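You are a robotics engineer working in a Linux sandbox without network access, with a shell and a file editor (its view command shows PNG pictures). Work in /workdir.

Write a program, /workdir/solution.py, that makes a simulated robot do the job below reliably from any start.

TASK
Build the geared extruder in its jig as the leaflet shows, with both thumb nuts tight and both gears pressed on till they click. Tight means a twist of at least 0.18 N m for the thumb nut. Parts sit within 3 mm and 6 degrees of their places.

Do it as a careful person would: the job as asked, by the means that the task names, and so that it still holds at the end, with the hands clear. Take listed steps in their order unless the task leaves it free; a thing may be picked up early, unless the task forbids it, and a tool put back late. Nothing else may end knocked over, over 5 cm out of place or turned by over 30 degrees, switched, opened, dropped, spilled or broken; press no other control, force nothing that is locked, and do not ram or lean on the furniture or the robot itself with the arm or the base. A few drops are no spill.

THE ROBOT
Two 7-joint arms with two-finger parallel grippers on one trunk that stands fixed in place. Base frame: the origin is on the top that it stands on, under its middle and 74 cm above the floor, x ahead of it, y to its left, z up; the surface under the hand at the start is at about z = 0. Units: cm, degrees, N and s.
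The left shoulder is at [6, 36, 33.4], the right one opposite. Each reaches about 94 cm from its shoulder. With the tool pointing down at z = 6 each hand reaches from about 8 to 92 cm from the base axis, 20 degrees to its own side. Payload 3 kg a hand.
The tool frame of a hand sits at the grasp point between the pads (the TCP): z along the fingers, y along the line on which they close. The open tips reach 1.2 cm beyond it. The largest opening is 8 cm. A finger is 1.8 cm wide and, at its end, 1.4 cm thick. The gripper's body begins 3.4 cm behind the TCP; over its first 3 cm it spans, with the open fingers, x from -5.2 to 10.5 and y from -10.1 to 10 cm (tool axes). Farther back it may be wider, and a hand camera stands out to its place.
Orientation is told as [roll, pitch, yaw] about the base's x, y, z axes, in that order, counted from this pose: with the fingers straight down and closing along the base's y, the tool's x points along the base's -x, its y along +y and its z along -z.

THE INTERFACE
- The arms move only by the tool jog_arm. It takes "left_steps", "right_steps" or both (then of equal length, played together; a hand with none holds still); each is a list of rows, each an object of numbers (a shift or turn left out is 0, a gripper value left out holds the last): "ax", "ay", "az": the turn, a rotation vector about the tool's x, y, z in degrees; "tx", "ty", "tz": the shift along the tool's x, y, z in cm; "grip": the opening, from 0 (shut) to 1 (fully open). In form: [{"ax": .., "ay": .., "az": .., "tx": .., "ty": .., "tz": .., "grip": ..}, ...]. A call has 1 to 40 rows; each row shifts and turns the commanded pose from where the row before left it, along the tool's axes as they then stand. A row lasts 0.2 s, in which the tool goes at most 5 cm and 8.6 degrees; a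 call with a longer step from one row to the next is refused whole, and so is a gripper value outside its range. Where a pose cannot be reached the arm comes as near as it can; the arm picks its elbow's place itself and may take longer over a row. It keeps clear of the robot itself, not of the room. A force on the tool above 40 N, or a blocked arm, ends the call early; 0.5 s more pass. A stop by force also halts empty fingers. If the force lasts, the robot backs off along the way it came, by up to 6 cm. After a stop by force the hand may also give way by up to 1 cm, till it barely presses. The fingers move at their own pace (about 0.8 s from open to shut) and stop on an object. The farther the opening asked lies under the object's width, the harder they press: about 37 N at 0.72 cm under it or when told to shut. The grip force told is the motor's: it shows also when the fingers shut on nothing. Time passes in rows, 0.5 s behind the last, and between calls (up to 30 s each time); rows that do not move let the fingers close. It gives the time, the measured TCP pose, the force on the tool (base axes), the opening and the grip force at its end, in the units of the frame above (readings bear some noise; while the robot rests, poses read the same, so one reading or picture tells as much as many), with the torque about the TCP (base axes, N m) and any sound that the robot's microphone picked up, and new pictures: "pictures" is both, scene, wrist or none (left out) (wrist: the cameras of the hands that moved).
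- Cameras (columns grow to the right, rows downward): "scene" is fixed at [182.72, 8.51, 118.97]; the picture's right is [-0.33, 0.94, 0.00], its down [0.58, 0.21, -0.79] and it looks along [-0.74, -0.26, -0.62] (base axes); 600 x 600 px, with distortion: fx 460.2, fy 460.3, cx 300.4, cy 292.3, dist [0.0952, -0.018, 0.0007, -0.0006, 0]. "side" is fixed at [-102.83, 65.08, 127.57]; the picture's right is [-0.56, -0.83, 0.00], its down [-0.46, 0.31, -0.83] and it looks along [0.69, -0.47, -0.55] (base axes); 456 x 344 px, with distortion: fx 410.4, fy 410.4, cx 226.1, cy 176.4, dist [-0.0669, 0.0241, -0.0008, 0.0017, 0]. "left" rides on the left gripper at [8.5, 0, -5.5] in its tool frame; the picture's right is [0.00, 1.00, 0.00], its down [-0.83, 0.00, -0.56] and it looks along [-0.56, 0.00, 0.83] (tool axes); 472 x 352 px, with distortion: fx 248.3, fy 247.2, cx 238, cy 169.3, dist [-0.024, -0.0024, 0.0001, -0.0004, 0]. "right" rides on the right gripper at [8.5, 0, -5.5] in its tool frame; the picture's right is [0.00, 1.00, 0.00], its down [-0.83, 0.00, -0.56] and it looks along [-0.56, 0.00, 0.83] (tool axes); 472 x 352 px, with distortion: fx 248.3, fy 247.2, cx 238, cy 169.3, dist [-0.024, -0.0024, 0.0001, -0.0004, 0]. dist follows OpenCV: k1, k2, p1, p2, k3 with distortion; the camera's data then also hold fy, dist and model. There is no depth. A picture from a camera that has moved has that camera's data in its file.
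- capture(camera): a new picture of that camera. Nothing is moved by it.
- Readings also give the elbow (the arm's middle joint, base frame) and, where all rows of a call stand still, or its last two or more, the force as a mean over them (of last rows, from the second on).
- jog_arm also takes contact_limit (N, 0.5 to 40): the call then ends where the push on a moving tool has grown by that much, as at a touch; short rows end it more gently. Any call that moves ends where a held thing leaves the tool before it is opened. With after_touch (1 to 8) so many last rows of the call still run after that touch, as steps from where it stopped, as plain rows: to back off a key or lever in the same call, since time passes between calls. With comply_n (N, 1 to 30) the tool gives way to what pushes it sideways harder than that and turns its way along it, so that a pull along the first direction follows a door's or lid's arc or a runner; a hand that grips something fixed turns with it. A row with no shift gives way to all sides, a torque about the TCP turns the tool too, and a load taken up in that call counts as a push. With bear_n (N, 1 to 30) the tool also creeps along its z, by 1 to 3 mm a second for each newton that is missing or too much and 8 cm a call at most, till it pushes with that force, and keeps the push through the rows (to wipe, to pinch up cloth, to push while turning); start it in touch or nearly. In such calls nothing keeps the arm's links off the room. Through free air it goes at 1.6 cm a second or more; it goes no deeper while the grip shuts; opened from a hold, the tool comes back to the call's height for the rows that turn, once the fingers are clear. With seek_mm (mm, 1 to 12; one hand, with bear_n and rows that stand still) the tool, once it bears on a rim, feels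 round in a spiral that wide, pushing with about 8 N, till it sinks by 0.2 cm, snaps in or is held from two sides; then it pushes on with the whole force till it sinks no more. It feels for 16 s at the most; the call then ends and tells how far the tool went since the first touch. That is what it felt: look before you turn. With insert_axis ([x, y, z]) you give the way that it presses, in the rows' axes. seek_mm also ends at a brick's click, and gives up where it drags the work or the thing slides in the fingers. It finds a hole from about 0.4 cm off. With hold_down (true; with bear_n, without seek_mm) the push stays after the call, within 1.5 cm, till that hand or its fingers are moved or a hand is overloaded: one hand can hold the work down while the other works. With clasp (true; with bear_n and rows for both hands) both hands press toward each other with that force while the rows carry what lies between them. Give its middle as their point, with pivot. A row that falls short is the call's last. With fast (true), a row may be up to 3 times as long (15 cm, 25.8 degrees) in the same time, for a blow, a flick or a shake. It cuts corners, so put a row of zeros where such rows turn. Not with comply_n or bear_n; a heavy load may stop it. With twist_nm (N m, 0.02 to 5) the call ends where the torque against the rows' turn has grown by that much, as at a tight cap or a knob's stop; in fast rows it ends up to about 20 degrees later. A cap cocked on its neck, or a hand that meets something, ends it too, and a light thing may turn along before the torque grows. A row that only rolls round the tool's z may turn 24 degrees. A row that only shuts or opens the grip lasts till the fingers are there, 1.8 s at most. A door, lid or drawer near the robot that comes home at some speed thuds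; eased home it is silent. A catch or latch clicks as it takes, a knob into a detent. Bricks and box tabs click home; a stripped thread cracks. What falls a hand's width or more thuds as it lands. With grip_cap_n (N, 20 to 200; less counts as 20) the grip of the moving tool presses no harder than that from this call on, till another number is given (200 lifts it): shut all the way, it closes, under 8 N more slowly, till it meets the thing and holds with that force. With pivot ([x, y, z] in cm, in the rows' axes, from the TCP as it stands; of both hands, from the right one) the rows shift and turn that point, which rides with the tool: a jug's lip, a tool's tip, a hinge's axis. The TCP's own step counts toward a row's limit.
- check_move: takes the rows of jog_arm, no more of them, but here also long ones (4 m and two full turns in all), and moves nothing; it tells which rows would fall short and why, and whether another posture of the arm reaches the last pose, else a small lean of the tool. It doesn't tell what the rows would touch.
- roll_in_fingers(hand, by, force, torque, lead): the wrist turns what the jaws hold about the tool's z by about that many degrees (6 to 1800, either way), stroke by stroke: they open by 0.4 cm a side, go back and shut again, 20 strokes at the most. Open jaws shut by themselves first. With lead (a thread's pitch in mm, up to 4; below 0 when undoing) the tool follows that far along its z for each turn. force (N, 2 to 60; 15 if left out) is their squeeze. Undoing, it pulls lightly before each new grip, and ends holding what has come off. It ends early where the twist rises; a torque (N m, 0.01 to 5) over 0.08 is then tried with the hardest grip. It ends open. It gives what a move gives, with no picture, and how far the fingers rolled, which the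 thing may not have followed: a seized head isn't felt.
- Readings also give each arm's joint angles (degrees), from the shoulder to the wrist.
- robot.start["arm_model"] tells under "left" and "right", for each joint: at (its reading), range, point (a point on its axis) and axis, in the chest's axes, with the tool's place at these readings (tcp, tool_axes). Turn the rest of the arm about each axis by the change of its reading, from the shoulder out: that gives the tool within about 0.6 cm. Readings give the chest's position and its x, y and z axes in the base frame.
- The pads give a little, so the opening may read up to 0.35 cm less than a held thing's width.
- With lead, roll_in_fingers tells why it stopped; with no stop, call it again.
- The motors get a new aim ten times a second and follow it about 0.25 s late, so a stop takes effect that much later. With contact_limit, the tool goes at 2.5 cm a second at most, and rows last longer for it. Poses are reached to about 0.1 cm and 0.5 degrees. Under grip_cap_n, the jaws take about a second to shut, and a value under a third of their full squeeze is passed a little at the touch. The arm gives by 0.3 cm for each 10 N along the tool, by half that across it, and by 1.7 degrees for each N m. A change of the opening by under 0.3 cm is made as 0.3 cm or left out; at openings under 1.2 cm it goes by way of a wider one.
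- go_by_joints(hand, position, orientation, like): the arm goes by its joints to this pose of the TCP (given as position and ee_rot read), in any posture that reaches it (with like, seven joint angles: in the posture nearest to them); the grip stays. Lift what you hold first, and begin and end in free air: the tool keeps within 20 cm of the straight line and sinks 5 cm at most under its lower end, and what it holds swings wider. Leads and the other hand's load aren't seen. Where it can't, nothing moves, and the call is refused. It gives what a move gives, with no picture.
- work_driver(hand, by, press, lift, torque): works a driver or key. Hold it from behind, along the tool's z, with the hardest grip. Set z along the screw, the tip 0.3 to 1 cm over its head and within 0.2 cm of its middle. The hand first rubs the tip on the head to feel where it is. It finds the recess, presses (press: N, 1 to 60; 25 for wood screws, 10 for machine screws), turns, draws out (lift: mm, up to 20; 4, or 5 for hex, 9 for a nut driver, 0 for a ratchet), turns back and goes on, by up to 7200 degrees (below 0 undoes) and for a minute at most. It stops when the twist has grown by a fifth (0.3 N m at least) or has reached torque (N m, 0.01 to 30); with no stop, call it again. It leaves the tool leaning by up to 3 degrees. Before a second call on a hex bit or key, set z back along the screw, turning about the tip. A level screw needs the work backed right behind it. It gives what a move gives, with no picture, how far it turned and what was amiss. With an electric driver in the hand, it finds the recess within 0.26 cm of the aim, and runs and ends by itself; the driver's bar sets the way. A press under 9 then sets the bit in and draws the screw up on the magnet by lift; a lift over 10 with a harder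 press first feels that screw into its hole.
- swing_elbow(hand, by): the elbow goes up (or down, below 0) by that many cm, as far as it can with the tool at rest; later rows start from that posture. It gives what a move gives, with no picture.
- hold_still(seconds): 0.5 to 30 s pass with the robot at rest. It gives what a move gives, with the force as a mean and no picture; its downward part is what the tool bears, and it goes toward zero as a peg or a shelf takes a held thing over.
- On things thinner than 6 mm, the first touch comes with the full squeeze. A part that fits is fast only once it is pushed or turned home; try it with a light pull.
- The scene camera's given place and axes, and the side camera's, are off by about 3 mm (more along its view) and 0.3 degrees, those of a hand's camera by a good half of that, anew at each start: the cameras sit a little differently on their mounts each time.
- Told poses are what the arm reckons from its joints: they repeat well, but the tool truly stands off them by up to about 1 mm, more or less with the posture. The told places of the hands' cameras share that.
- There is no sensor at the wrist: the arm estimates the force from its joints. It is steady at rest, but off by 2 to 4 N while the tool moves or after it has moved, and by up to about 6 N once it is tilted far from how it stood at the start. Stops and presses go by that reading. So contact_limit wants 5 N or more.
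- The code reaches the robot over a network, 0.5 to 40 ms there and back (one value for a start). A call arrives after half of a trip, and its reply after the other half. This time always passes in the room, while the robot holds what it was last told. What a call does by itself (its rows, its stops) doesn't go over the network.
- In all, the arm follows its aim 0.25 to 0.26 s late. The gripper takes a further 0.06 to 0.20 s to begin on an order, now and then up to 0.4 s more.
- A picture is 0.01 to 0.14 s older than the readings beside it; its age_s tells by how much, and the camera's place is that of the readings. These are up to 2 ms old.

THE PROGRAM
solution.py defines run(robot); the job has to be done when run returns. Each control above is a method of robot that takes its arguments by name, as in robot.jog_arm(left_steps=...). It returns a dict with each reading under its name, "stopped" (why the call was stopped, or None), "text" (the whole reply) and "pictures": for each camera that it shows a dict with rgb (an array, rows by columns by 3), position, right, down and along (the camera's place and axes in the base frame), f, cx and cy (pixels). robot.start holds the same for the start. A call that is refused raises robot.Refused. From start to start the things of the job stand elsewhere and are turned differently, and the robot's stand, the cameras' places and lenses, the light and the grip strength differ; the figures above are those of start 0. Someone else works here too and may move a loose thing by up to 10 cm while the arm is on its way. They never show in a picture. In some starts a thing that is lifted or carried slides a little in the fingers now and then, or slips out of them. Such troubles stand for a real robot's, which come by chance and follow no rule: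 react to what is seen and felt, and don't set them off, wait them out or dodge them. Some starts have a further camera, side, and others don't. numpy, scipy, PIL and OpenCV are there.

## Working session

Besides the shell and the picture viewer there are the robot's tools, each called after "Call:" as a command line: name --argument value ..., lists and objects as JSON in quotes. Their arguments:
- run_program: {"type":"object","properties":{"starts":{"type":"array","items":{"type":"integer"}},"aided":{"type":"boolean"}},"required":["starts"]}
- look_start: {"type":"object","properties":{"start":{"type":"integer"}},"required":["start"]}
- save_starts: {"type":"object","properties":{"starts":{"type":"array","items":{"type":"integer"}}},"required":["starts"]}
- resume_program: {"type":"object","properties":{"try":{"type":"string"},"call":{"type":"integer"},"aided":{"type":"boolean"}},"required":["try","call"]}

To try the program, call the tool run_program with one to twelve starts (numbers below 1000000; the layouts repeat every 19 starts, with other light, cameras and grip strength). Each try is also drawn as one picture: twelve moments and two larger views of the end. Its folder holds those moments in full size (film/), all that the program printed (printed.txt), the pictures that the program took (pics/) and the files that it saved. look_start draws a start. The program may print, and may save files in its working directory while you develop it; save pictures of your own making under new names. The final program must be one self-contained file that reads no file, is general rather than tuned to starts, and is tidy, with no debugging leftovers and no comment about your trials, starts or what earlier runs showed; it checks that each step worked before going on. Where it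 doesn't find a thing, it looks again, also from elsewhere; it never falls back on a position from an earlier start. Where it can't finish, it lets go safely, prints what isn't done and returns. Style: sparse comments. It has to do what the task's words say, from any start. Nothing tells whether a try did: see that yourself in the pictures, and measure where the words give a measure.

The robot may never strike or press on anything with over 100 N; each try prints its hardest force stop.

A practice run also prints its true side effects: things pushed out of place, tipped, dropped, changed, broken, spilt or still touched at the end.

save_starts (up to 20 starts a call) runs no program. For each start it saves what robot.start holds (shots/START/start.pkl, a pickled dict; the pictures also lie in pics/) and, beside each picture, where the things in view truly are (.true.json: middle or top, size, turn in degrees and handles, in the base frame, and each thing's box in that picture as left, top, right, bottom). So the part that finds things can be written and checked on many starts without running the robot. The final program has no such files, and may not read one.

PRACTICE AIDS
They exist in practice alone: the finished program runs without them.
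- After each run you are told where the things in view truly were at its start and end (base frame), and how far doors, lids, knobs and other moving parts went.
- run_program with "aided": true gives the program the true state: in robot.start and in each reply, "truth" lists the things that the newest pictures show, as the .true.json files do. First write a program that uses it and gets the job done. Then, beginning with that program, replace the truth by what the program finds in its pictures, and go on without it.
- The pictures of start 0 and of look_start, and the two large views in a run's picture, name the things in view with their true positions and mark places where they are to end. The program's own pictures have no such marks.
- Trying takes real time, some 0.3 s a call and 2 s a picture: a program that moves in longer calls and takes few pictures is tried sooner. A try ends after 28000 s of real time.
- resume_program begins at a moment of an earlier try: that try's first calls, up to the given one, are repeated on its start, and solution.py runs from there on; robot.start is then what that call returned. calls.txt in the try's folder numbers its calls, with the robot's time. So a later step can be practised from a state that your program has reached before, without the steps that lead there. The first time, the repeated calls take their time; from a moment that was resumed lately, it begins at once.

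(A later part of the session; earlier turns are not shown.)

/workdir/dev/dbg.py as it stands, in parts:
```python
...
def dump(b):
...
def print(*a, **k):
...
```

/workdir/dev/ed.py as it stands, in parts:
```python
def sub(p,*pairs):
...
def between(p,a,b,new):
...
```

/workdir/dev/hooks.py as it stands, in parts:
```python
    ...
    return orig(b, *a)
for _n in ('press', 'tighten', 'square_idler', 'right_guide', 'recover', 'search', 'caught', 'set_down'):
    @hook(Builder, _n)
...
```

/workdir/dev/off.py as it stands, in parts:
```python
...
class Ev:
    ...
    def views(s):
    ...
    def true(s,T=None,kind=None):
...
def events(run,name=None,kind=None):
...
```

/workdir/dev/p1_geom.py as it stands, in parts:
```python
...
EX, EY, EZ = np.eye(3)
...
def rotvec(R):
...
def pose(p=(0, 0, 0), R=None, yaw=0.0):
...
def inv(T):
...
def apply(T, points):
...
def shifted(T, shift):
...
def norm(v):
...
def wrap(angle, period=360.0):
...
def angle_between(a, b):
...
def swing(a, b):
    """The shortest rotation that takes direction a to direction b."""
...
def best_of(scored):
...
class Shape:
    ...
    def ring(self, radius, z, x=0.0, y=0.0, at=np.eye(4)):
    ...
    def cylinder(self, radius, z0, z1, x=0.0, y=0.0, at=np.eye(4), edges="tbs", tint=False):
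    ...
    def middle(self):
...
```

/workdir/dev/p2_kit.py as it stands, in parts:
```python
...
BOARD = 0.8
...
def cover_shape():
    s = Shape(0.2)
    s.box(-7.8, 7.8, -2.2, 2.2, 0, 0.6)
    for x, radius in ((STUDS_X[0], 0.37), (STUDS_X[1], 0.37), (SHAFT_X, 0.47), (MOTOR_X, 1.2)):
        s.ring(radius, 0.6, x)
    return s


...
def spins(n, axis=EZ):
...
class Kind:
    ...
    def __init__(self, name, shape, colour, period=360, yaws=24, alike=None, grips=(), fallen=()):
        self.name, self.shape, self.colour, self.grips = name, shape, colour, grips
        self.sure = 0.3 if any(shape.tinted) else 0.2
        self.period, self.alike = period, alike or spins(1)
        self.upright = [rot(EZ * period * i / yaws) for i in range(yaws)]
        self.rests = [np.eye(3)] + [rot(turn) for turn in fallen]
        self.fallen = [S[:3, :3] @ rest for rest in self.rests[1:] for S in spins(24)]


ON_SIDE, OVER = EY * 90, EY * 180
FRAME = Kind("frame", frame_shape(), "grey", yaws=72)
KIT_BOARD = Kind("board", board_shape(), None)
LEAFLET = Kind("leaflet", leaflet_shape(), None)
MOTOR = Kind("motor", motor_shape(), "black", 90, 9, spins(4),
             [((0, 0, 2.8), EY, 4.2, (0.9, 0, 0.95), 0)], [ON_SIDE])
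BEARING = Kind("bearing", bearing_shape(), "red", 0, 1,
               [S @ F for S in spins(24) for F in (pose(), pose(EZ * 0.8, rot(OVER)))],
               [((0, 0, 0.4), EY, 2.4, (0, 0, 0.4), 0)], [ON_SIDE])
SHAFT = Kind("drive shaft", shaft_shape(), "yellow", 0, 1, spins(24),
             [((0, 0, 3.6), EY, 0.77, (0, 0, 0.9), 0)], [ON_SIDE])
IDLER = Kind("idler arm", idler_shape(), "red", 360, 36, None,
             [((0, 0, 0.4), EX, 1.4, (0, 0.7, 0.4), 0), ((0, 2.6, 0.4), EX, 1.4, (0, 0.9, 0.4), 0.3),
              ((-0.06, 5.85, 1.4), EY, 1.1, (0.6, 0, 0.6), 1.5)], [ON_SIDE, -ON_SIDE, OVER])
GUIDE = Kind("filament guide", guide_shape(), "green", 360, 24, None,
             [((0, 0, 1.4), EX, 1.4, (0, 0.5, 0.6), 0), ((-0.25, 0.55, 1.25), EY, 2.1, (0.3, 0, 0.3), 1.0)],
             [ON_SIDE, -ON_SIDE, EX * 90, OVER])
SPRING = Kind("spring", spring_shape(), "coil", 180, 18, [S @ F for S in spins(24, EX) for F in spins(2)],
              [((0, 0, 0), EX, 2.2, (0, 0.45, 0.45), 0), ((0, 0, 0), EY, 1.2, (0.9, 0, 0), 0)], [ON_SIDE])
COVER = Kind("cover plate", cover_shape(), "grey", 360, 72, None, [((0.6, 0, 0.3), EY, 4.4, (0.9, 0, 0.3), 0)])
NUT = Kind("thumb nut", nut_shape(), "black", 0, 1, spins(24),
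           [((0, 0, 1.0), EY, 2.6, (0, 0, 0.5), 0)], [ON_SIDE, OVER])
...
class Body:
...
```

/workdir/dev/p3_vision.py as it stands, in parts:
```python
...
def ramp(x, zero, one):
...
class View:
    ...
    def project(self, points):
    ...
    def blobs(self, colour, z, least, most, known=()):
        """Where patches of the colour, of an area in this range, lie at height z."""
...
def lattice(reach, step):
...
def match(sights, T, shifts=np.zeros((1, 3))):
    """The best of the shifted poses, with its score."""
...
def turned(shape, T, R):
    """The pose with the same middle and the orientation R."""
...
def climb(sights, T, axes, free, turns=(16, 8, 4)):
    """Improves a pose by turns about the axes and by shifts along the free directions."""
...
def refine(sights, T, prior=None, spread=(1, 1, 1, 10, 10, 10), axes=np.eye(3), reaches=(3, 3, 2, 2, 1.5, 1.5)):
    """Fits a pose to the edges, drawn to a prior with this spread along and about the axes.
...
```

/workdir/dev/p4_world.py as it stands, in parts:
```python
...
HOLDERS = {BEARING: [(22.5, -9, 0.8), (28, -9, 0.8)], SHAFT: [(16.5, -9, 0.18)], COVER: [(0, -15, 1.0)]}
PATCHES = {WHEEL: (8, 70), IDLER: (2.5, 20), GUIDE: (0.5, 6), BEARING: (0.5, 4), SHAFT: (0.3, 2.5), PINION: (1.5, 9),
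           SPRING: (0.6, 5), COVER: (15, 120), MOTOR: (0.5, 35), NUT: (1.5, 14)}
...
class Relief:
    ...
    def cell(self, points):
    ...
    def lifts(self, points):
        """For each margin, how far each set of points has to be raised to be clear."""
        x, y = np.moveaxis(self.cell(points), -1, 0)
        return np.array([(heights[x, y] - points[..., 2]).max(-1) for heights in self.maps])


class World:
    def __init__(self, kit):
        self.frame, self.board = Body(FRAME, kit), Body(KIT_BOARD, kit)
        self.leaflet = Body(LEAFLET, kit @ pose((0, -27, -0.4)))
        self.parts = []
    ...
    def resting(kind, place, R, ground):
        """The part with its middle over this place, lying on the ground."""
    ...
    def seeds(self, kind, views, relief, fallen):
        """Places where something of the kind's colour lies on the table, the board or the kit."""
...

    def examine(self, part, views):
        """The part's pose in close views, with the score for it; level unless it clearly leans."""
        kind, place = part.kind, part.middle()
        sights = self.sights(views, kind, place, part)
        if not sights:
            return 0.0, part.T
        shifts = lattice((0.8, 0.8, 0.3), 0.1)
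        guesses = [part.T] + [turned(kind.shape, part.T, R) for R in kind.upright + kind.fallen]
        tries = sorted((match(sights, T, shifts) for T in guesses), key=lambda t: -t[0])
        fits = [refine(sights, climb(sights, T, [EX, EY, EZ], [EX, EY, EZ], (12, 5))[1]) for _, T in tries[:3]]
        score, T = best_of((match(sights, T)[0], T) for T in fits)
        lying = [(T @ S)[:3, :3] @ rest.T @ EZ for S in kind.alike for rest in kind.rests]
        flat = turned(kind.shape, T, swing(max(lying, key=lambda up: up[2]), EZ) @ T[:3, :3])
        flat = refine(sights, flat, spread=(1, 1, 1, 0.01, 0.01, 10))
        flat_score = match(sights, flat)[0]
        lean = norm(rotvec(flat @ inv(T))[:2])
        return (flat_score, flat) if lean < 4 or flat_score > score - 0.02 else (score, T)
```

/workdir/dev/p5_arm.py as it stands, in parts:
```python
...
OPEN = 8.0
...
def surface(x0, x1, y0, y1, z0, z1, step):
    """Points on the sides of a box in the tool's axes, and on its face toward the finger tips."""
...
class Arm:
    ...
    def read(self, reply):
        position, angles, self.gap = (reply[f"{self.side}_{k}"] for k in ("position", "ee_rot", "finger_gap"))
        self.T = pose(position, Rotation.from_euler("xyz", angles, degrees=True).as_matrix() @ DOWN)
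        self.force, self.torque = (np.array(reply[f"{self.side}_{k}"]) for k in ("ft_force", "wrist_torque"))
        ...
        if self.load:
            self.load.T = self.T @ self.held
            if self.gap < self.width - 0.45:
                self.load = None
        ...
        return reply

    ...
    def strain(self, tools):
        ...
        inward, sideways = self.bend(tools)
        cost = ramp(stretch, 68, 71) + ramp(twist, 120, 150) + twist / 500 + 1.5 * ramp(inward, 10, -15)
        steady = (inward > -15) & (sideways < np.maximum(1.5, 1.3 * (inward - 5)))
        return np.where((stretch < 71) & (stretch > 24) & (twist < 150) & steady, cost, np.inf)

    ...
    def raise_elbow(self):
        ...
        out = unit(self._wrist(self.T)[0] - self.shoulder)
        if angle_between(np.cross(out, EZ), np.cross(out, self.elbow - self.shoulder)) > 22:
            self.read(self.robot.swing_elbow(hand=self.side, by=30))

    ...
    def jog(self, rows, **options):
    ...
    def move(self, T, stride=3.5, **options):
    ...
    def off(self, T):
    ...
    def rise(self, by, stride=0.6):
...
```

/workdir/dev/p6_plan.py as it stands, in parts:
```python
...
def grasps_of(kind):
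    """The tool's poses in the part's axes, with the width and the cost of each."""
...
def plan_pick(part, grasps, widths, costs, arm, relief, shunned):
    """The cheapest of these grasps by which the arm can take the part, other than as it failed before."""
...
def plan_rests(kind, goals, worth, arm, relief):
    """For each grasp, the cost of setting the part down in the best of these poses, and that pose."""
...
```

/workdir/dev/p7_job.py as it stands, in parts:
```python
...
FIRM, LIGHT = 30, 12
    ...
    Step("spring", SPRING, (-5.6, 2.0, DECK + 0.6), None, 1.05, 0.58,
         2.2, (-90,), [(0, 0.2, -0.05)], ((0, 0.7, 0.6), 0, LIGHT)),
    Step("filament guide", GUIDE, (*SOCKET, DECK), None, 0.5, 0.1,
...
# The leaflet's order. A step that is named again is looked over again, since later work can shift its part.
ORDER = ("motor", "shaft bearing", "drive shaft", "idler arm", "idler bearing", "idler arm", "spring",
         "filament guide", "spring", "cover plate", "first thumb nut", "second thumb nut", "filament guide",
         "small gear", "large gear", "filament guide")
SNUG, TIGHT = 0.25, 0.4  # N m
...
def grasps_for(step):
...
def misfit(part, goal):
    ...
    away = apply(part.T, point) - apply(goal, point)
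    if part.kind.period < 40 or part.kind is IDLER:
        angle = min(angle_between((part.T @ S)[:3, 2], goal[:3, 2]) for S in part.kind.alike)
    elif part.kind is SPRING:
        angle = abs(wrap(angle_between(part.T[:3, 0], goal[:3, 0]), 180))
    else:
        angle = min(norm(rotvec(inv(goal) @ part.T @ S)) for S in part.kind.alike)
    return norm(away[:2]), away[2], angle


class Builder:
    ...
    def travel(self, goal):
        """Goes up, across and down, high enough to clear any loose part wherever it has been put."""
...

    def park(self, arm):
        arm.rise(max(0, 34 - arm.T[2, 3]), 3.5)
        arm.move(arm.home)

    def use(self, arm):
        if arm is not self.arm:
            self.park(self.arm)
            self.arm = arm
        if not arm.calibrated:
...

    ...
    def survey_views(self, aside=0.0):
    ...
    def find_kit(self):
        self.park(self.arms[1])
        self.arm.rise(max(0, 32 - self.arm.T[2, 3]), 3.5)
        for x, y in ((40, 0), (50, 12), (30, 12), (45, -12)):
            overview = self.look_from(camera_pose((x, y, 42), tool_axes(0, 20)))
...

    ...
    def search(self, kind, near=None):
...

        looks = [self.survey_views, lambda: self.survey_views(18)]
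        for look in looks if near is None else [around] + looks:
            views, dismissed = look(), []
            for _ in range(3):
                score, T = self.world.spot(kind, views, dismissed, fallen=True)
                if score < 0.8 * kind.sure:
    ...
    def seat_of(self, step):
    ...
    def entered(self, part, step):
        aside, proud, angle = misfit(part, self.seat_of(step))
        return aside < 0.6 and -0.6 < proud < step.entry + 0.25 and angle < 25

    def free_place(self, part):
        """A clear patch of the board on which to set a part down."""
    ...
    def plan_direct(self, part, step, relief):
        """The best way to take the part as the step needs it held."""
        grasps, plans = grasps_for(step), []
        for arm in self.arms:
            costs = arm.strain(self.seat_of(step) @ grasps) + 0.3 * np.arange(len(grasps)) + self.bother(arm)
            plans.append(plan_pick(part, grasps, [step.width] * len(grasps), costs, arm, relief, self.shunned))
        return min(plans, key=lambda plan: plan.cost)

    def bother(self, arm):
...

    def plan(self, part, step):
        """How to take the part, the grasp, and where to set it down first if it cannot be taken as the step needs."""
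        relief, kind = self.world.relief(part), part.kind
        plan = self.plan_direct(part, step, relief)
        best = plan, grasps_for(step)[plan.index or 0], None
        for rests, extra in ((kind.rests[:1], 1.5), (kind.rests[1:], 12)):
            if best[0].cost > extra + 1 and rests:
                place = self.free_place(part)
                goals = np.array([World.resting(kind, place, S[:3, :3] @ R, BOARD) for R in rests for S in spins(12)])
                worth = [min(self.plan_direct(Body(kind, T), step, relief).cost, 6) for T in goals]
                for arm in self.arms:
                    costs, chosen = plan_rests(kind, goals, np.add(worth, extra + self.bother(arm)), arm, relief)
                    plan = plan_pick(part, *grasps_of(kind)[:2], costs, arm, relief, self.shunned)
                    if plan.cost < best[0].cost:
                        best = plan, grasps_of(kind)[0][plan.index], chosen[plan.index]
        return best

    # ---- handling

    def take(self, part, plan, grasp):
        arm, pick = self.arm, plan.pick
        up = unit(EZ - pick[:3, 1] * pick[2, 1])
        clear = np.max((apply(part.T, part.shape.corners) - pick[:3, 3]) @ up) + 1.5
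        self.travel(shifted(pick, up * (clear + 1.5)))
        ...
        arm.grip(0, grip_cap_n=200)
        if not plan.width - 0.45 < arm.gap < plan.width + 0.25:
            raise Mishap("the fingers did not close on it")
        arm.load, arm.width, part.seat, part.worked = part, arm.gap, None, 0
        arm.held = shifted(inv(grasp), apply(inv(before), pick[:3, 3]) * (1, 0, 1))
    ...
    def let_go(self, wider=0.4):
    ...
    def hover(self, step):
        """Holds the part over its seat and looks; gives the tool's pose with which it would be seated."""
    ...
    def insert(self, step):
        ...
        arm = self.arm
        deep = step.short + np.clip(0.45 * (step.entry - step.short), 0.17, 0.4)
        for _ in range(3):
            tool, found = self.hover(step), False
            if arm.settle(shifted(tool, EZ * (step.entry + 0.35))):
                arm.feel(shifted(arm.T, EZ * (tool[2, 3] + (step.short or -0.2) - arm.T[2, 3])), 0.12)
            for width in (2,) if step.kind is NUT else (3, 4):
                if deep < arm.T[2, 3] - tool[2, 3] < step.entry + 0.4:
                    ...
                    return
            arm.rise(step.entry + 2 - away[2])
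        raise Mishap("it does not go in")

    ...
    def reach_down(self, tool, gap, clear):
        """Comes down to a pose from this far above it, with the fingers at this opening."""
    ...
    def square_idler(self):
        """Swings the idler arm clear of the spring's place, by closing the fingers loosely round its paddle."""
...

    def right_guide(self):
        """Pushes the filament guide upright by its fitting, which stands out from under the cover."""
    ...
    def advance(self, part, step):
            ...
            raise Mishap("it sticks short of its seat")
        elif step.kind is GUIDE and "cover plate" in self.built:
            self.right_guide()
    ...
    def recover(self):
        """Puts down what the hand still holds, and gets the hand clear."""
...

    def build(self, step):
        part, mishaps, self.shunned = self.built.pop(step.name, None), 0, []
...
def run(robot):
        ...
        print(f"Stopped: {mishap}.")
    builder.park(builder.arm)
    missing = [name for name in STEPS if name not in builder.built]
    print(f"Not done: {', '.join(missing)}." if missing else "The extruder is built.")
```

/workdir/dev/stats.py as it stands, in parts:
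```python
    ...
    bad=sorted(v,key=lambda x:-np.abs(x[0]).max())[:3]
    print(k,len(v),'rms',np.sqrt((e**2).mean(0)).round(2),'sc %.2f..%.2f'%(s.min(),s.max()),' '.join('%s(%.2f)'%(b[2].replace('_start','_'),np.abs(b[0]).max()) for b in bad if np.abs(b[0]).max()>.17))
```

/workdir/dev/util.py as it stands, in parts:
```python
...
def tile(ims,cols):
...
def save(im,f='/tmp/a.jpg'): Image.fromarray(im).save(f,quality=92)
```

```bash
cd /workdir
cat dev/ed.py; sed -n 1,60p dev/p1_geom.py; python3 - <<'E'
exec(open('dev/ed.py').read())
s=open('dev/p4_world.py').read()
i=s.index('    def examine(self')
s=s[:i]+'''    def examine(self, part, views):
        """The part's pose in close views, with the score for it."""
        kind, sights = part.kind, self.sights(views, part.kind, part.middle(), part)
        if not sights:
            return 0.0, part.T
        relief, shifts, found = self.relief(part), lattice((0.8, 0.8, 0.3), 0.1), []
        for turns in filter(None, ([part.T[:3, :3]], kind.upright, kind.fallen)):
            _, T = best_of(match(sights, turned(kind.shape, part.T, R), shifts) for R in turns)
            free = refine(sights, climb(sights, T, [EX, EY, EZ], [EX, EY, EZ], (12, 5))[1])
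            flat = refine(sights, kind.levelled(free), spread=(1, 1, 1, 0.01, 0.01, 10))
            lying = shifted(flat, EZ * relief.to_rest(apply(flat, kind.shape.wire)))
            lying = refine(sights, match(sights, lying, lattice((0.5, 0.5, 0), 0.05))[1],
                           spread=(1, 1, 0.001, 0.01, 0.01, 10))
            for T, doubt in ((flat, 0), (lying, 0.01), (free, 0.02 + (kind.tilt(free, flat) < 4))):
                doubt += 0.08 * (kind.tilt(T, part.T) > 45)
                doubt += 0.3 * min(abs(relief.to_rest(apply(T, kind.shape.wire))), 0.4)
                found.append((match(sights, T)[0] - doubt, T))
        return best_of(found)
'''
open('dev/p4_world.py','w').write(s)
sub('p4','''        return np.array([(heights[x, y] - points[..., 2]).max(-1) for heights in self.maps])
''','''        return np.array([(heights[x, y] - points[..., 2]).max(-1) for heights in self.maps])

    def to_rest(self, points):
        """How far a thing has to be raised so as neither to float nor to be sunk in the table or the board."""
        ground = min(self.maps[0][tuple(self.cell(points).T)].min(), BOARD)
        return np.clip(0, ground - points[:, 2].min() - 0.1, self.lifts(points)[2] + 0.1)
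''')
sub('p2','''for S in spins(24)]


ON_SIDE''','''for S in spins(24)]

    def tilt(self, T, other):
        """The angle by which one pose leans against the other, as far as that can be seen."""
        axis = EX if self.colour == "coil" else EZ
        angles = [angle_between((T @ S)[:3, :3] @ axis, EZ) for S in self.alike]
        return min(abs(a - angle_between(other[:3, :3] @ axis, EZ)) for a in angles)

    def levelled(self, T):
        """The nearest pose in which the part would rest on a level surface."""
        ups = [(T @ S)[:3, :3] @ rest.T @ EZ for S in self.alike for rest in self.rests]
        return turned(self.shape, T, swing(max(ups, key=lambda up: up[2]), EZ) @ T[:3, :3])


ON_SIDE''')
E
cat > dev/exall.py <<'E'
"""exall.py runs... : replays examine on all logged events"""
exec(open('/workdir/dev/off.py').read())
import time,collections,multiprocessing as mp
cv2.setNumThreads(1)
def one(run):
    out=[]
    for e in events(run,'examine'):
        if ONLY and e.kind.name not in ONLY: continue
        if e.call>CUT.get(run,1e9): break
        t0=time.process_time();sc,T=e.world.examine(e.part,e.views);t=e.true(T)
        if hasattr(e,'_v'): del e._v
        c=apply(T,e.kind.shape.corners);m=apply(T,e.kind.shape.middle())
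        out.append((e.kind.name,run,e.call,sc,m-t['centre'] if t else np.full(3,9.),T,t,time.process_time()-t0))
    return out
CUT={'026_start3':500,'026_start8':431,'026_start5':263,'026_start11':310,'026_start7':55,'024_start1':200,'024_start6':200,'024_start2':300}
ONLY=[a[2:] for a in sys.argv[1:] if a[:2]=='k=']
runs=[d.split('/')[-1] for r in sys.argv[1:] if r[:2]!='k=' for d in sorted(glob.glob('/workdir/runs/%s*'%r))]
res=sum(mp.Pool(2).map(one,runs,1),[]);pickle.dump(res,open('/tmp/exall.pkl','wb'))
for k in sorted({r[0] for r in res}):
    v=[r for r in res if r[0]==k];good=[r for r in v if norm(r[4])<1];e=np.array([r[4] for r in good])
    print(k,len(good),'rms',np.sqrt((e**2).mean(0)),'sc %.2f..%.2f'%(min(r[3] for r in good),max(r[3] for r in good)),'t %.1f'%np.mean([r[7] for r in v]),
      'worst',' '.join('%s:%d(%.2f)'%(r[1].replace('start',''),r[2],abs(r[4]).max()) for r in sorted(good,key=lambda r:-abs(r[4]).max())[:3] if abs(r[4]).max()>.17),'| absent',np.array([r[3] for r in v if norm(r[4])>=1]))
E
OMP_NUM_THREADS=1 OPENBLAS_NUM_THREADS=1 timeout 570 python3 dev/exall.py 026
```

```text
def sub(p,*pairs):
    import glob
    p=glob.glob('/workdir/dev/'+p+'*.py')[0];s=open(p).read()
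    for a,b in zip(pairs[::2],pairs[1::2]):
        assert a in s,a
        s=s.replace(a,b)
    open(p,'w').write(s)
def between(p,a,b,new):
    import glob
    p=glob.glob('/workdir/dev/'+p+'*.py')[0];s=open(p).read();i=s.index(a);j=s.index(b,i+1) if b else len(s)
    open(p,'w').write(s[:i]+new+s[j:])
"""Builds the geared extruder in its jig, guided by the two wrist cameras. Units: cm, degrees, N."""
from collections import namedtuple
from functools import lru_cache
from itertools import product

import cv2
import numpy as np
from scipy.spatial.transform import Rotation

EX, EY, EZ = np.eye(3)
DOWN = np.diag([-1.0, 1.0, -1.0])


# ---------------------------------------------------------------- poses

def rot(vector):
    return Rotation.from_rotvec(np.asarray(vector, float), degrees=True).as_matrix()


def rotvec(R):
    return Rotation.from_matrix(R[:3, :3]).as_rotvec(degrees=True)


def pose(p=(0, 0, 0), R=None, yaw=0.0):
    T = np.eye(4)
    T[:3, :3] = rot(EZ * yaw) if R is None else R
    T[:3, 3] = p
    return T


def inv(T):
    return pose(-T[:3, :3].T @ T[:3, 3], T[:3, :3].T)


def apply(T, points):
    return np.asarray(points, float) @ T[:3, :3].T + T[:3, 3]


def apply_each(poses, points):
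    return points @ poses[:, :3, :3].transpose(0, 2, 1) + poses[:, None, :3, 3]


def shifted(T, shift):
    return pose(T[:3, 3] + shift, T[:3, :3])


def norm(v):
    return np.linalg.norm(v, axis=-1)


def unit(v):
    return v / np.maximum(norm(v)[..., None], 1e-9)


def wrap(angle, period=360.0):
    return (angle + period / 2) % period - period / 2


def yaw_of(T):
    return np.degrees(np.arctan2(T[1, 0] - T[0, 1], T[0, 0] + T[1, 1]))
bearing 43 rms [0.03 0.05 0.08] sc 0.70..0.83 t 1.4 worst  | absent [0.1]
cover plate 10 rms [0.07 0.1  0.17] sc 0.26..0.38 t 0.8 worst 026_8:350(0.51) 026_3:343(0.22) | absent []
drive shaft 23 rms [0.03 0.05 0.03] sc 0.43..0.74 t 1.6 worst  | absent [0.09]
filament guide 20 rms [0.03 0.05 0.05] sc 0.46..0.79 t 2.6 worst  | absent [0.37 0.03]
idler arm 34 rms [0.04 0.05 0.03] sc 0.66..0.80 t 2.5 worst  | absent [0.33]
large gear 10 rms [0.04 0.04 0.06] sc 0.74..0.80 t 2.1 worst  | absent []
motor 21 rms [0.05 0.07 0.07] sc 0.49..0.70 t 1.7 worst 026_5:45(0.25) | absent [0.14]
small gear 10 rms [0.04 0.05 0.04] sc 0.66..0.72 t 1.8 worst  | absent [0.09]
spring 27 rms [0.06 0.07 0.12] sc 0.46..0.68 t 1.6 worst 026_4:421(0.27) 026_4:395(0.20) 026_5:262(0.19) | absent [0.19]
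thumb nut 27 rms [0.03 0.05 0.03] sc 0.39..0.83 t 1.6 worst  | absent []
```

```bash
cd /workdir && sed -n 60,196p dev/p1_geom.py
```

```text
    return np.degrees(np.arctan2(T[1, 0] - T[0, 1], T[0, 0] + T[1, 1]))


def angle_between(a, b):
    return np.degrees(np.arctan2(norm(np.cross(a, b)), np.dot(a, b)))


def swing(a, b):
    """The shortest rotation that takes direction a to direction b."""
    return rot(unit(np.cross(a, b) + 1e-8 * EX) * angle_between(a, b))


def best_of(scored):
    return max(scored, key=lambda item: item[0], default=(0.0, None))


def blend(A, B, s):
    return pose(A[:3, 3] + s * (B[:3, 3] - A[:3, 3]), A[:3, :3] @ rot(s * rotvec(inv(A) @ B)))


# ---------------------------------------------------------------- shapes

def circle(radius, n, x=0.0, y=0.0, phase=0.0):
    a = np.radians(phase) + np.arange(n) * 2 * np.pi / n
    return np.c_[x + radius * np.cos(a), y + radius * np.sin(a)]


def rectangle(x0, x1, y0, y1):
    return np.array([[x0, y0], [x1, y0], [x1, y1], [x0, y1]], float)


def level(outline, z):
    return np.c_[outline, np.full(len(outline), z)]


class Shape:
    """A union of convex solids, with the edges by which a camera sees it."""

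    def __init__(self, spacing=0.15):
        self.spacing = spacing
        self.solids, self.tinted, self.barrels, self.starts = [], [], [], []
        self.points = self.tangents = self.normals = self.corners = self.wire = np.zeros((0, 3))
        self.offsets = np.zeros(0)

    def _edge(self, points, tangents):
        self.points = np.r_[self.points, points]
        self.tangents = np.r_[self.tangents, np.broadcast_to(unit(tangents), points.shape)]

    def _run(self, a, b):
        n = max(1, int(norm(b - a) / self.spacing + 0.37))
        return a + (b - a) * ((np.arange(n) + 0.8) / (n + 0.6))[:, None]

    def line(self, a, b):
        a, b = np.asarray(a, float), np.asarray(b, float)
        self._edge(self._run(a, b), b - a)

    def loop(self, corners):
        for a, b in zip(corners, np.roll(corners, -1, 0)):
            self.line(a, b)

    def ring(self, radius, z, x=0.0, y=0.0, at=np.eye(4)):
        n = max(8, int(2 * np.pi * radius / self.spacing + 0.37))
        points = apply(at, level(circle(radius, n, x, y), z))
        self._edge(points, np.roll(points, -1, 0) - np.roll(points, 1, 0))

    def prism(self, outline, z0, z1, at=np.eye(4), edges="tbs", tint=False):
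        """Edges: t(op), b(ottom), s(ides). A tinted solid has the colour that marks the part."""
        low, high = apply(at, level(outline, z0)), apply(at, level(outline, z1))
        up = at[:3, 2]
        normals = np.r_[unit(np.cross(np.roll(low, -1, 0) - low, up)), [up, -up]]
        offsets = np.sum(normals * np.r_[low, high[:1], low[:1]], 1)
        self.solids.append((normals, offsets, np.r_[low, high]))
        self.tinted.append(tint)
        self.starts.append(len(self.normals))
        self.normals, self.offsets = np.r_[self.normals, normals], np.r_[self.offsets, offsets]
        self.corners = np.r_[self.corners, low, high]
        ends = zip(np.r_[high, high], np.r_[np.roll(high, 1, 0), low])
        self.wire = np.concatenate([self.wire] + [np.linspace(a, b, 2 + int(norm(b - a) / 0.4)) for a, b in ends])
        self.wire = self.wire[np.unique(np.round(self.wire / 0.15), axis=0, return_index=True)[1]]
        if "t" in edges:
            self.loop(high)
        if "b" in edges:
            self.loop(low)
        if "s" in edges:
            for a, b in zip(low, high):
                self.line(a, b)

    def box(self, x0, x1, y0, y1, z0, z1, **options):
        self.prism(rectangle(x0, x1, y0, y1), z0, z1, **options)

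    def cylinder(self, radius, z0, z1, x=0.0, y=0.0, at=np.eye(4), edges="tbs", tint=False):
        self.prism(circle(radius, 12 if radius < 0.7 else 24, x, y), z0, z1, at, "", tint)
        if "t" in edges:
            self.ring(radius, z1, x, y, at)
        if "b" in edges:
            self.ring(radius, z0, x, y, at)
        if "s" in edges:
            self.barrels.append((self._run(*apply(at, [[x, y, z0], [x, y, z1]])), at[:3, 2], radius))

    def edges_from(self, eye):
        points, tangents = [self.points], [self.tangents]
        for core, axis, radius in self.barrels:
            out = eye - core[0]
            out = out - axis * (out @ axis)
            c = min(radius / max(norm(out), 1e-6), 1.0)
            for side in (1, -1):
                points.append(core + radius * (c * unit(out) + side * np.sqrt(1 - c * c) * np.cross(axis, unit(out))))
                tangents.append(np.broadcast_to(axis, core.shape))
        return np.concatenate(points), np.concatenate(tangents)

    def hides(self, points, eye, grow=-0.015):
        room = self.offsets + grow - points @ self.normals.T
        rate = (eye - points) @ self.normals.T
        t = room / np.where(np.abs(rate) < 1e-9, 1e-9, rate)
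        enter = np.maximum.reduceat(np.where(rate <= -1e-9, t, 0), self.starts, 1)
        leave = np.minimum.reduceat(np.where(rate > -1e-9, t, 1), self.starts, 1)
        return (enter.clip(0) < leave.clip(None, 1)).any(1)

    def cast(self, eye, rays, solid=None):
        """How far along each ray each solid (or the given one) is met; infinite where it is missed."""
        normals, offsets, starts = (self.normals, self.offsets, self.starts) if solid is None else (*solid[:2], [0])
        rate = rays @ normals.T
        t = (offsets - normals @ eye) / np.where(np.abs(rate) < 1e-9, 1e-9, rate)
        enter = np.maximum.reduceat(np.where(rate <= -1e-9, t, 0), starts, -1)
        leave = np.minimum.reduceat(np.where(rate > -1e-9, t, np.inf), starts, -1)
        return np.where((enter < leave) & (enter > 0), enter, np.inf)

    def distance(self, points):
        """About how far each point is outside the shape; below zero inside it."""
        return np.maximum.reduceat(points @ self.normals.T - self.offsets, self.starts, -1).min(-1)

    def middle(self):
        return (self.corners.min(0) + self.corners.max(0)) / 2

    def radius(self):
        return norm(self.corners - self.middle()).max()
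```

```bash
cd /workdir && cat > /tmp/t1.py <<'E'
exec(open('/workdir/dev/off.py').read())
ev=events('026_start4','spot',IDLER)
ims=[]
for e in ev:
    w=e.world;rel=w.relief()
    print(e.call,[np.round(p,1) for p in w.seeds(IDLER,e.views,rel,e.call>30)])
    for v in e.views[-2:]:
        print('  ',v.project(np.array([78,-15.2,1.2])),v.blobs('red',.8,.1,100))
        ims.append(v.image.clip(0,255).astype(np.uint8))
save(tile(ims[:6],2),'/tmp/a.jpg')
E
grep -n "def " -A3 dev/util.py | head -40; python3 /tmp/t1.py
```

```text
3:def load(f):
4-    d=json.load(open(f.replace('.png','.json')))
5-    for k in ('position','right','down','along','dist'): d[k]=np.array(d[k],float)
6-    d['rgb']=np.array(Image.open(f).convert('RGB'));return d
7:def proj(d,P):
8-    P=np.asarray(P,float);M=np.array([d['right'],d['down'],d['along']])
9-    c=(P-d['position'])@M.T;x=c[...,0]/c[...,2];y=c[...,1]/c[...,2];r=x*x+y*y
10-    k1,k2,p1,p2,k3=d['dist'];g=1+k1*r+k2*r*r
--
12:def ortho(d,o,u,v,ur,vr,s=60,grid=True,gain=1.3):
13-    U,V=np.meshgrid(np.arange(ur[0],ur[1],1/s),np.arange(vr[1],vr[0],-1/s))
14-    P=np.array(o)+U[...,None]*np.array(u)+V[...,None]*np.array(v)
15-    m=proj(d,P).astype(np.float32)
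--
25:def tile(ims,cols):
26-    h=max(i.shape[0] for i in ims);w=max(i.shape[1] for i in ims)
27-    W=np.zeros((h*((len(ims)+cols-1)//cols),w*cols,3),np.uint8)
28-    for k,i in enumerate(ims): W[k//cols*h:k//cols*h+i.shape[0],k%cols*w:k%cols*w+i.shape[1]]=i
--
30:def save(im,f='/tmp/a.jpg'): Image.fromarray(im).save(f,quality=92)
21 []
   [126.09 303.83] [array([ 46.18, -24.67,   0.8 ]), array([ 60.08, -23.82,   0.8 ]), array([ 61.64, -26.81,   0.8 ]), array([71.31, -3.12,  0.8 ]), array([77.16, -3.13,  0.8 ]), array([ 78.43, -14.7 ,   0.8 ])]
   [116.79 230.4 ] [array([ 59.19, -23.86,   0.8 ]), array([70.64, -3.14,  0.8 ]), array([ 76.18, -14.03,   0.8 ]), array([76.47, -3.15,  0.8 ])]
290 []
   [126.95 302.9 ] [array([45.89,  6.35,  0.8 ]), array([ 46.22, -24.63,   0.8 ]), array([ 60.09, -23.84,   0.8 ]), array([ 61.4 , -26.92,   0.8 ]), array([77.22, -3.11,  0.8 ]), array([ 78.58, -14.82,   0.8 ])]
   [115.53 231.47] [array([ 59.16, -23.78,   0.8 ]), array([ 75.76, -13.31,   0.8 ]), array([76.49, -3.13,  0.8 ]), array([ 76.34, -14.29,   0.8 ])]
299 []
   [ -0.58 302.27] [array([45.27, 18.12,  0.8 ]), array([45.76,  4.82,  0.8 ]), array([47.  , 16.73,  0.8 ])]
   [-32.24 185.41] [array([76.19, -4.25,  0.8 ])]
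310 [array([ 77.8, -14.4,   1.6])]
   [127.32 303.51] [array([45.88,  6.39,  0.8 ]), array([ 46.22, -24.53,   0.8 ]), array([ 60.05, -23.8 ,   0.8 ]), array([ 61.31, -26.82,   0.8 ]), array([77.21, -3.13,  0.8 ]), array([ 78.51, -14.82,   0.8 ])]
   [116.58 231.53] [array([ 59.16, -23.83,   0.8 ]), array([ 75.67, -13.38,   0.8 ]), array([ 76.33, -14.29,   0.8 ]), array([76.48, -3.14,  0.8 ])]
```

View /tmp/a.jpg

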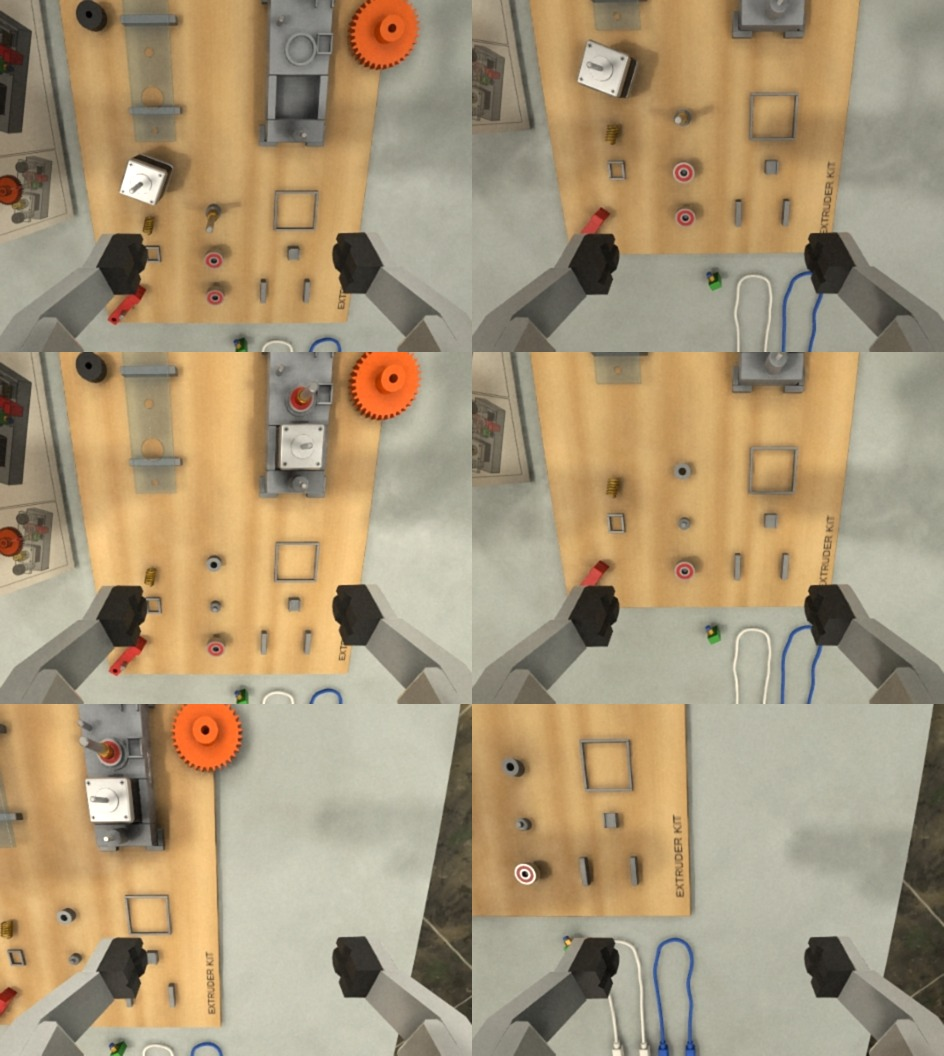

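```bash
cd /workdir && python3 - <<'E'
exec(open('dev/ed.py').read())
sub('p1','ends = zip(np.r_[high, high], np.r_[np.roll(high, 1, 0), low])','ends = zip(np.r_[high, low, high], np.r_[np.roll(high, 1, 0), np.roll(low, 1, 0), low])')
sub('p2','        s.ring(radius, 0.6, x)\n','        s.cylinder(radius, 0, 0.6, x, edges="t")\n')
between('p2','    def tilt(self','    def levelled','''    def tilt(self, T, other):
        """The angle between the part's main axis in two poses."""
        axis = 0 if self.colour == "coil" else 2
        return min(angle_between((T @ S)[:3, axis], other[:3, axis]) for S in self.alike)

''')
sub('p2','''             [((0, 0, 2.8), EY, 4.2, (0.9, 0, 0.95), 0)], [ON_SIDE])''','''             [((0, 0, 2.8), EY, 4.2, (0.9, 0, 0.95), 0)]
             + [((0, 0, 5.5), S[:3, 1], 0.5, (0, 0, 0.8), 5) for S in spins(16)[:4]], [ON_SIDE])''')
sub('p4','(kind.tilt(free, flat) < 4)','(norm(rotvec(flat @ inv(free))[:2]) < 4)',
 'doubt += 0.08 * (kind.tilt(T, part.T) > 45)','doubt += (0.25 if part.worked else 0.08) * (kind.tilt(T, part.T) > 45)',
 'IDLER: (2.5, 20)','IDLER: (1.5, 20)')
sub('p5','''        cost = ramp(stretch, 68, 71) + ramp(twist, 120, 150) + twist / 500 + 1.5 * ramp(inward, 10, -15)
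''','''        crossing = norm((tools[..., :3, 3] - self.shoulder * (1, -1, 1))[..., :2])
        cost = (ramp(stretch, 68, 71) + 4 * ramp(stretch, 71, 71.8) + ramp(twist, 120, 150) + twist / 500
                + 1.5 * ramp(inward, 10, -15) + 2 * ramp(crossing, 34, 26))
''','(stretch < 71) &','(stretch < 71.8) &',
'''        if angle_between(np.cross(out, EZ), np.cross(out, self.elbow - self.shoulder)) > 22:''',
'''        aside = np.cross(out, self.elbow - self.shoulder)
        if angle_between(np.cross(out, EZ), aside) > 22 and norm(aside) > 4:''')
sub('p7','''         2.2, (-90,), [(0, 0.2, -0.05)], ((0, 0.7, 0.6), 0, LIGHT)),''','''         2.2, (-90,), [(0, 0.2, -0.05)], None),''',
'''"idler arm", "spring",
         "filament guide", "spring", "cover plate", "first thumb nut", "second thumb nut", "filament guide",
         "small gear", "large gear", "filament guide")''','''"idler arm", "spring",
         "filament guide", "cover plate", "first thumb nut", "second thumb nut", "filament guide",
         "small gear", "large gear", "filament guide")''',
'''    if part.kind.period < 40 or part.kind is IDLER:
        angle = min(angle_between((part.T @ S)[:3, 2], goal[:3, 2]) for S in part.kind.alike)
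    elif part.kind is SPRING:
        angle = abs(wrap(angle_between(part.T[:3, 0], goal[:3, 0]), 180))
    else:
        angle = min(norm(rotvec(inv(goal) @ part.T @ S)) for S in part.kind.alike)
''','''    angle = part.kind.tilt(part.T, goal)
    if part.kind in (MOTOR, GUIDE, COVER):
        angle = min(norm(rotvec(inv(goal) @ part.T @ S)) for S in part.kind.alike)
''',
'''    def park(self, arm):
        arm.rise(max(0, 34 - arm.T[2, 3]), 3.5)
        arm.move(arm.home)

''','','self.park(self.arm)\n','self.travel(self.arm.home)\n',
'''        self.park(self.arms[1])
        self.arm.rise(max(0, 32 - self.arm.T[2, 3]), 3.5)
''','''        for arm in self.arms:
            arm.rise(max(0, arm.home[2, 3] - arm.T[2, 3]), 3.5)
        self.arms[1].move(self.arms[1].home)
''',
'''        looks = [self.survey_views, lambda: self.survey_views(18)]
''','''        looks = [partial(self.survey_views, aside) for aside in (7, -5, 20)]
''','angle < 25\n','angle < 45\n',
'''        if not plan.width - 0.45 < arm.gap < plan.width + 0.25:''','''        if not -0.45 < arm.gap - plan.width < 0.25 + 0.08 * plan.width or arm.gap < 0.15:''',
'= part, arm.gap, None, 0','= part, min(arm.gap, plan.width), None, 0',
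'''        deep = step.short + np.clip(0.45 * (step.entry - step.short), 0.17, 0.4)
''','''        deep = step.short + np.clip(0.45 * (step.entry - step.short), 0.17, 0.4)
        widths = {NUT: (2,), SPRING: ()}.get(step.kind, (3, 4))
''','for width in (2,) if step.kind is NUT else (3, 4):','for width in widths:',
'''        for _ in range(3):
            tool, found = self.hover(step), False''','''        for attempt in range(3):
            tool, found = self.hover(step), False''',
'''                    return
            arm.rise(step.entry''','''                    return
                if step.kind is SPRING and attempt and away[2] < step.entry + 0.25:
                    return
            arm.rise(step.entry''',
'''    def right_guide(self):''','''    def centre_spring(self, part, step):
        """Slides a spring that leans on one end into its channel, by closing the fingers loosely round it."""
        self.square_idler()
        tool = shifted(self.seat_of(step) @ grasps_for(step)[0], EZ * (step.short + 0.12))
        aside = float(np.clip(apply(inv(tool), part.middle())[1], -0.3, 0.3))
        self.reach_down(tool @ pose(EY * aside), 3.6, 1.7)
        self.arm.jog([{"ty": -aside / 3, "grip": gap / OPEN} for gap in (3.2, 2.8, 2.35)] + [{}])
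        self.let_go()
        part.worked += 1

    def right_guide(self):''',
'''        elif step.kind is GUIDE and "cover''','''        elif step.kind is SPRING and self.entered(part, step) and part.worked < 2:
            self.centre_spring(part, step)
        elif step.kind is GUIDE and "cover''',
'    builder.park(builder.arm)\n','    builder.withdraw()\n',
'''    def build(self, step):''','''    def withdraw(self):
        for _ in range(3):
            try:
                if self.arm.load or self.arm.gap < OPEN - 0.5:
                    self.recover()
                return self.travel(self.arm.home)
            except (Mishap, self.robot.Refused) as mishap:
                print(f"Withdrawing: {mishap}")

    def build(self, step):''')
sub('p1','from functools import lru_cache','from functools import lru_cache, partial')
sub('p5','if self.gap < self.width - 0.45:','if self.gap < max(self.width - 0.45, 0.1):')
between('p7','    def plan(self, part, step):','    # ---- handling','''    def plan(self, part, step):
        """How to take the part, the grasp, and where to set it down first if it cannot be taken as the step needs."""
        relief, kind, stages = self.world.relief(part), part.kind, []

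        def cheapest(body):
            plan = self.plan_direct(body, step, relief)
            options = [(plan, grasps_for(step)[plan.index or 0], None)]
            for arm, costs, goals in stages:
                plan = plan_pick(body, *grasps_of(kind)[:2], costs, arm, relief, self.shunned)
                options.append((plan, grasps_of(kind)[0][plan.index or 0], goals[plan.index or 0]))
            return min(options, key=lambda option: option[0].cost)

        best = cheapest(part)
        for rests, enough, most in ((kind.rests[:1], 2.5, 6), (kind.rests[1:], 13, 30)):
            if best[0].cost > enough and rests:
                place = self.free_place(part)
                goals = np.array([World.resting(kind, place, S[:3, :3] @ R, BOARD) for R in rests for S in spins(12)])
                worth = np.minimum([cheapest(Body(kind, T))[0].cost for T in goals], most) + 0.6 * enough
                stages += [(arm, *plan_rests(kind, goals, worth + self.bother(arm), arm, relief)) for arm in self.arms]
                best = cheapest(part)
        return best

''')
sub('hooks',"'square_idler', 'right_guide'","'square_idler', 'centre_spring', 'right_guide'")
E
grep -n "def snap" -A12 dev/*.py | cut -c1-220; python3 dev/mk.py; grep -n "def dump" -A22 dev/debug.py 2>/dev/null | cut -c1-260
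```

```text
dev/dbg.py:35:def snap(tag, views, bodies, centre=None, size=130):
dev/dbg.py-36-    D['n'] += 1; ims = []
dev/dbg.py-37-    W = D['b'].world
dev/dbg.py-38-    for v in views:
dev/dbg.py-39-        im = cv2.resize(v.image.clip(0, 255).astype(np.uint8), None, fx=2, fy=2, interpolation=cv2.INTER_CUBIC)
dev/dbg.py-40-        for (b, T), col in zip(bodies, ((0, 255, 255), (255, 0, 255), (0, 255, 0))):
dev/dbg.py-41-            for p in Sight(v, b.kind, b.middle(), [o for o in W.bodies(b) if o.kind is not COVER], 8).edges(T)[1]:
dev/dbg.py-42-                x, y = np.rint((p + .5) * 2 - .5).astype(int); im[y:y + 2, x:x + 2] = col
dev/dbg.py-43-        c = (v.project(apply(bodies[0][1], bodies[0][0].shape.middle())).clip(size, v.size - size) * 2).astype(int)
dev/dbg.py-44-        ims.append(im[c[1] - 2 * size:c[1] + 2 * size, c[0] - 2 * size:c[0] + 2 * size])
dev/dbg.py-45-    Image.fromarray(np.concatenate(ims, 1)).save('d%03d_%s.jpg' % (D['calls'], tag), quality=88)
dev/dbg.py-46-def brief(T): return '%s yaw %.1f tilt %.1f' % (T[:3, 3], yaw_of(T), angle_between(EZ, T[:3, 2]))
dev/dbg.py-47-def terr(kind, T):
1865 lines
loads; undefined: set()
```

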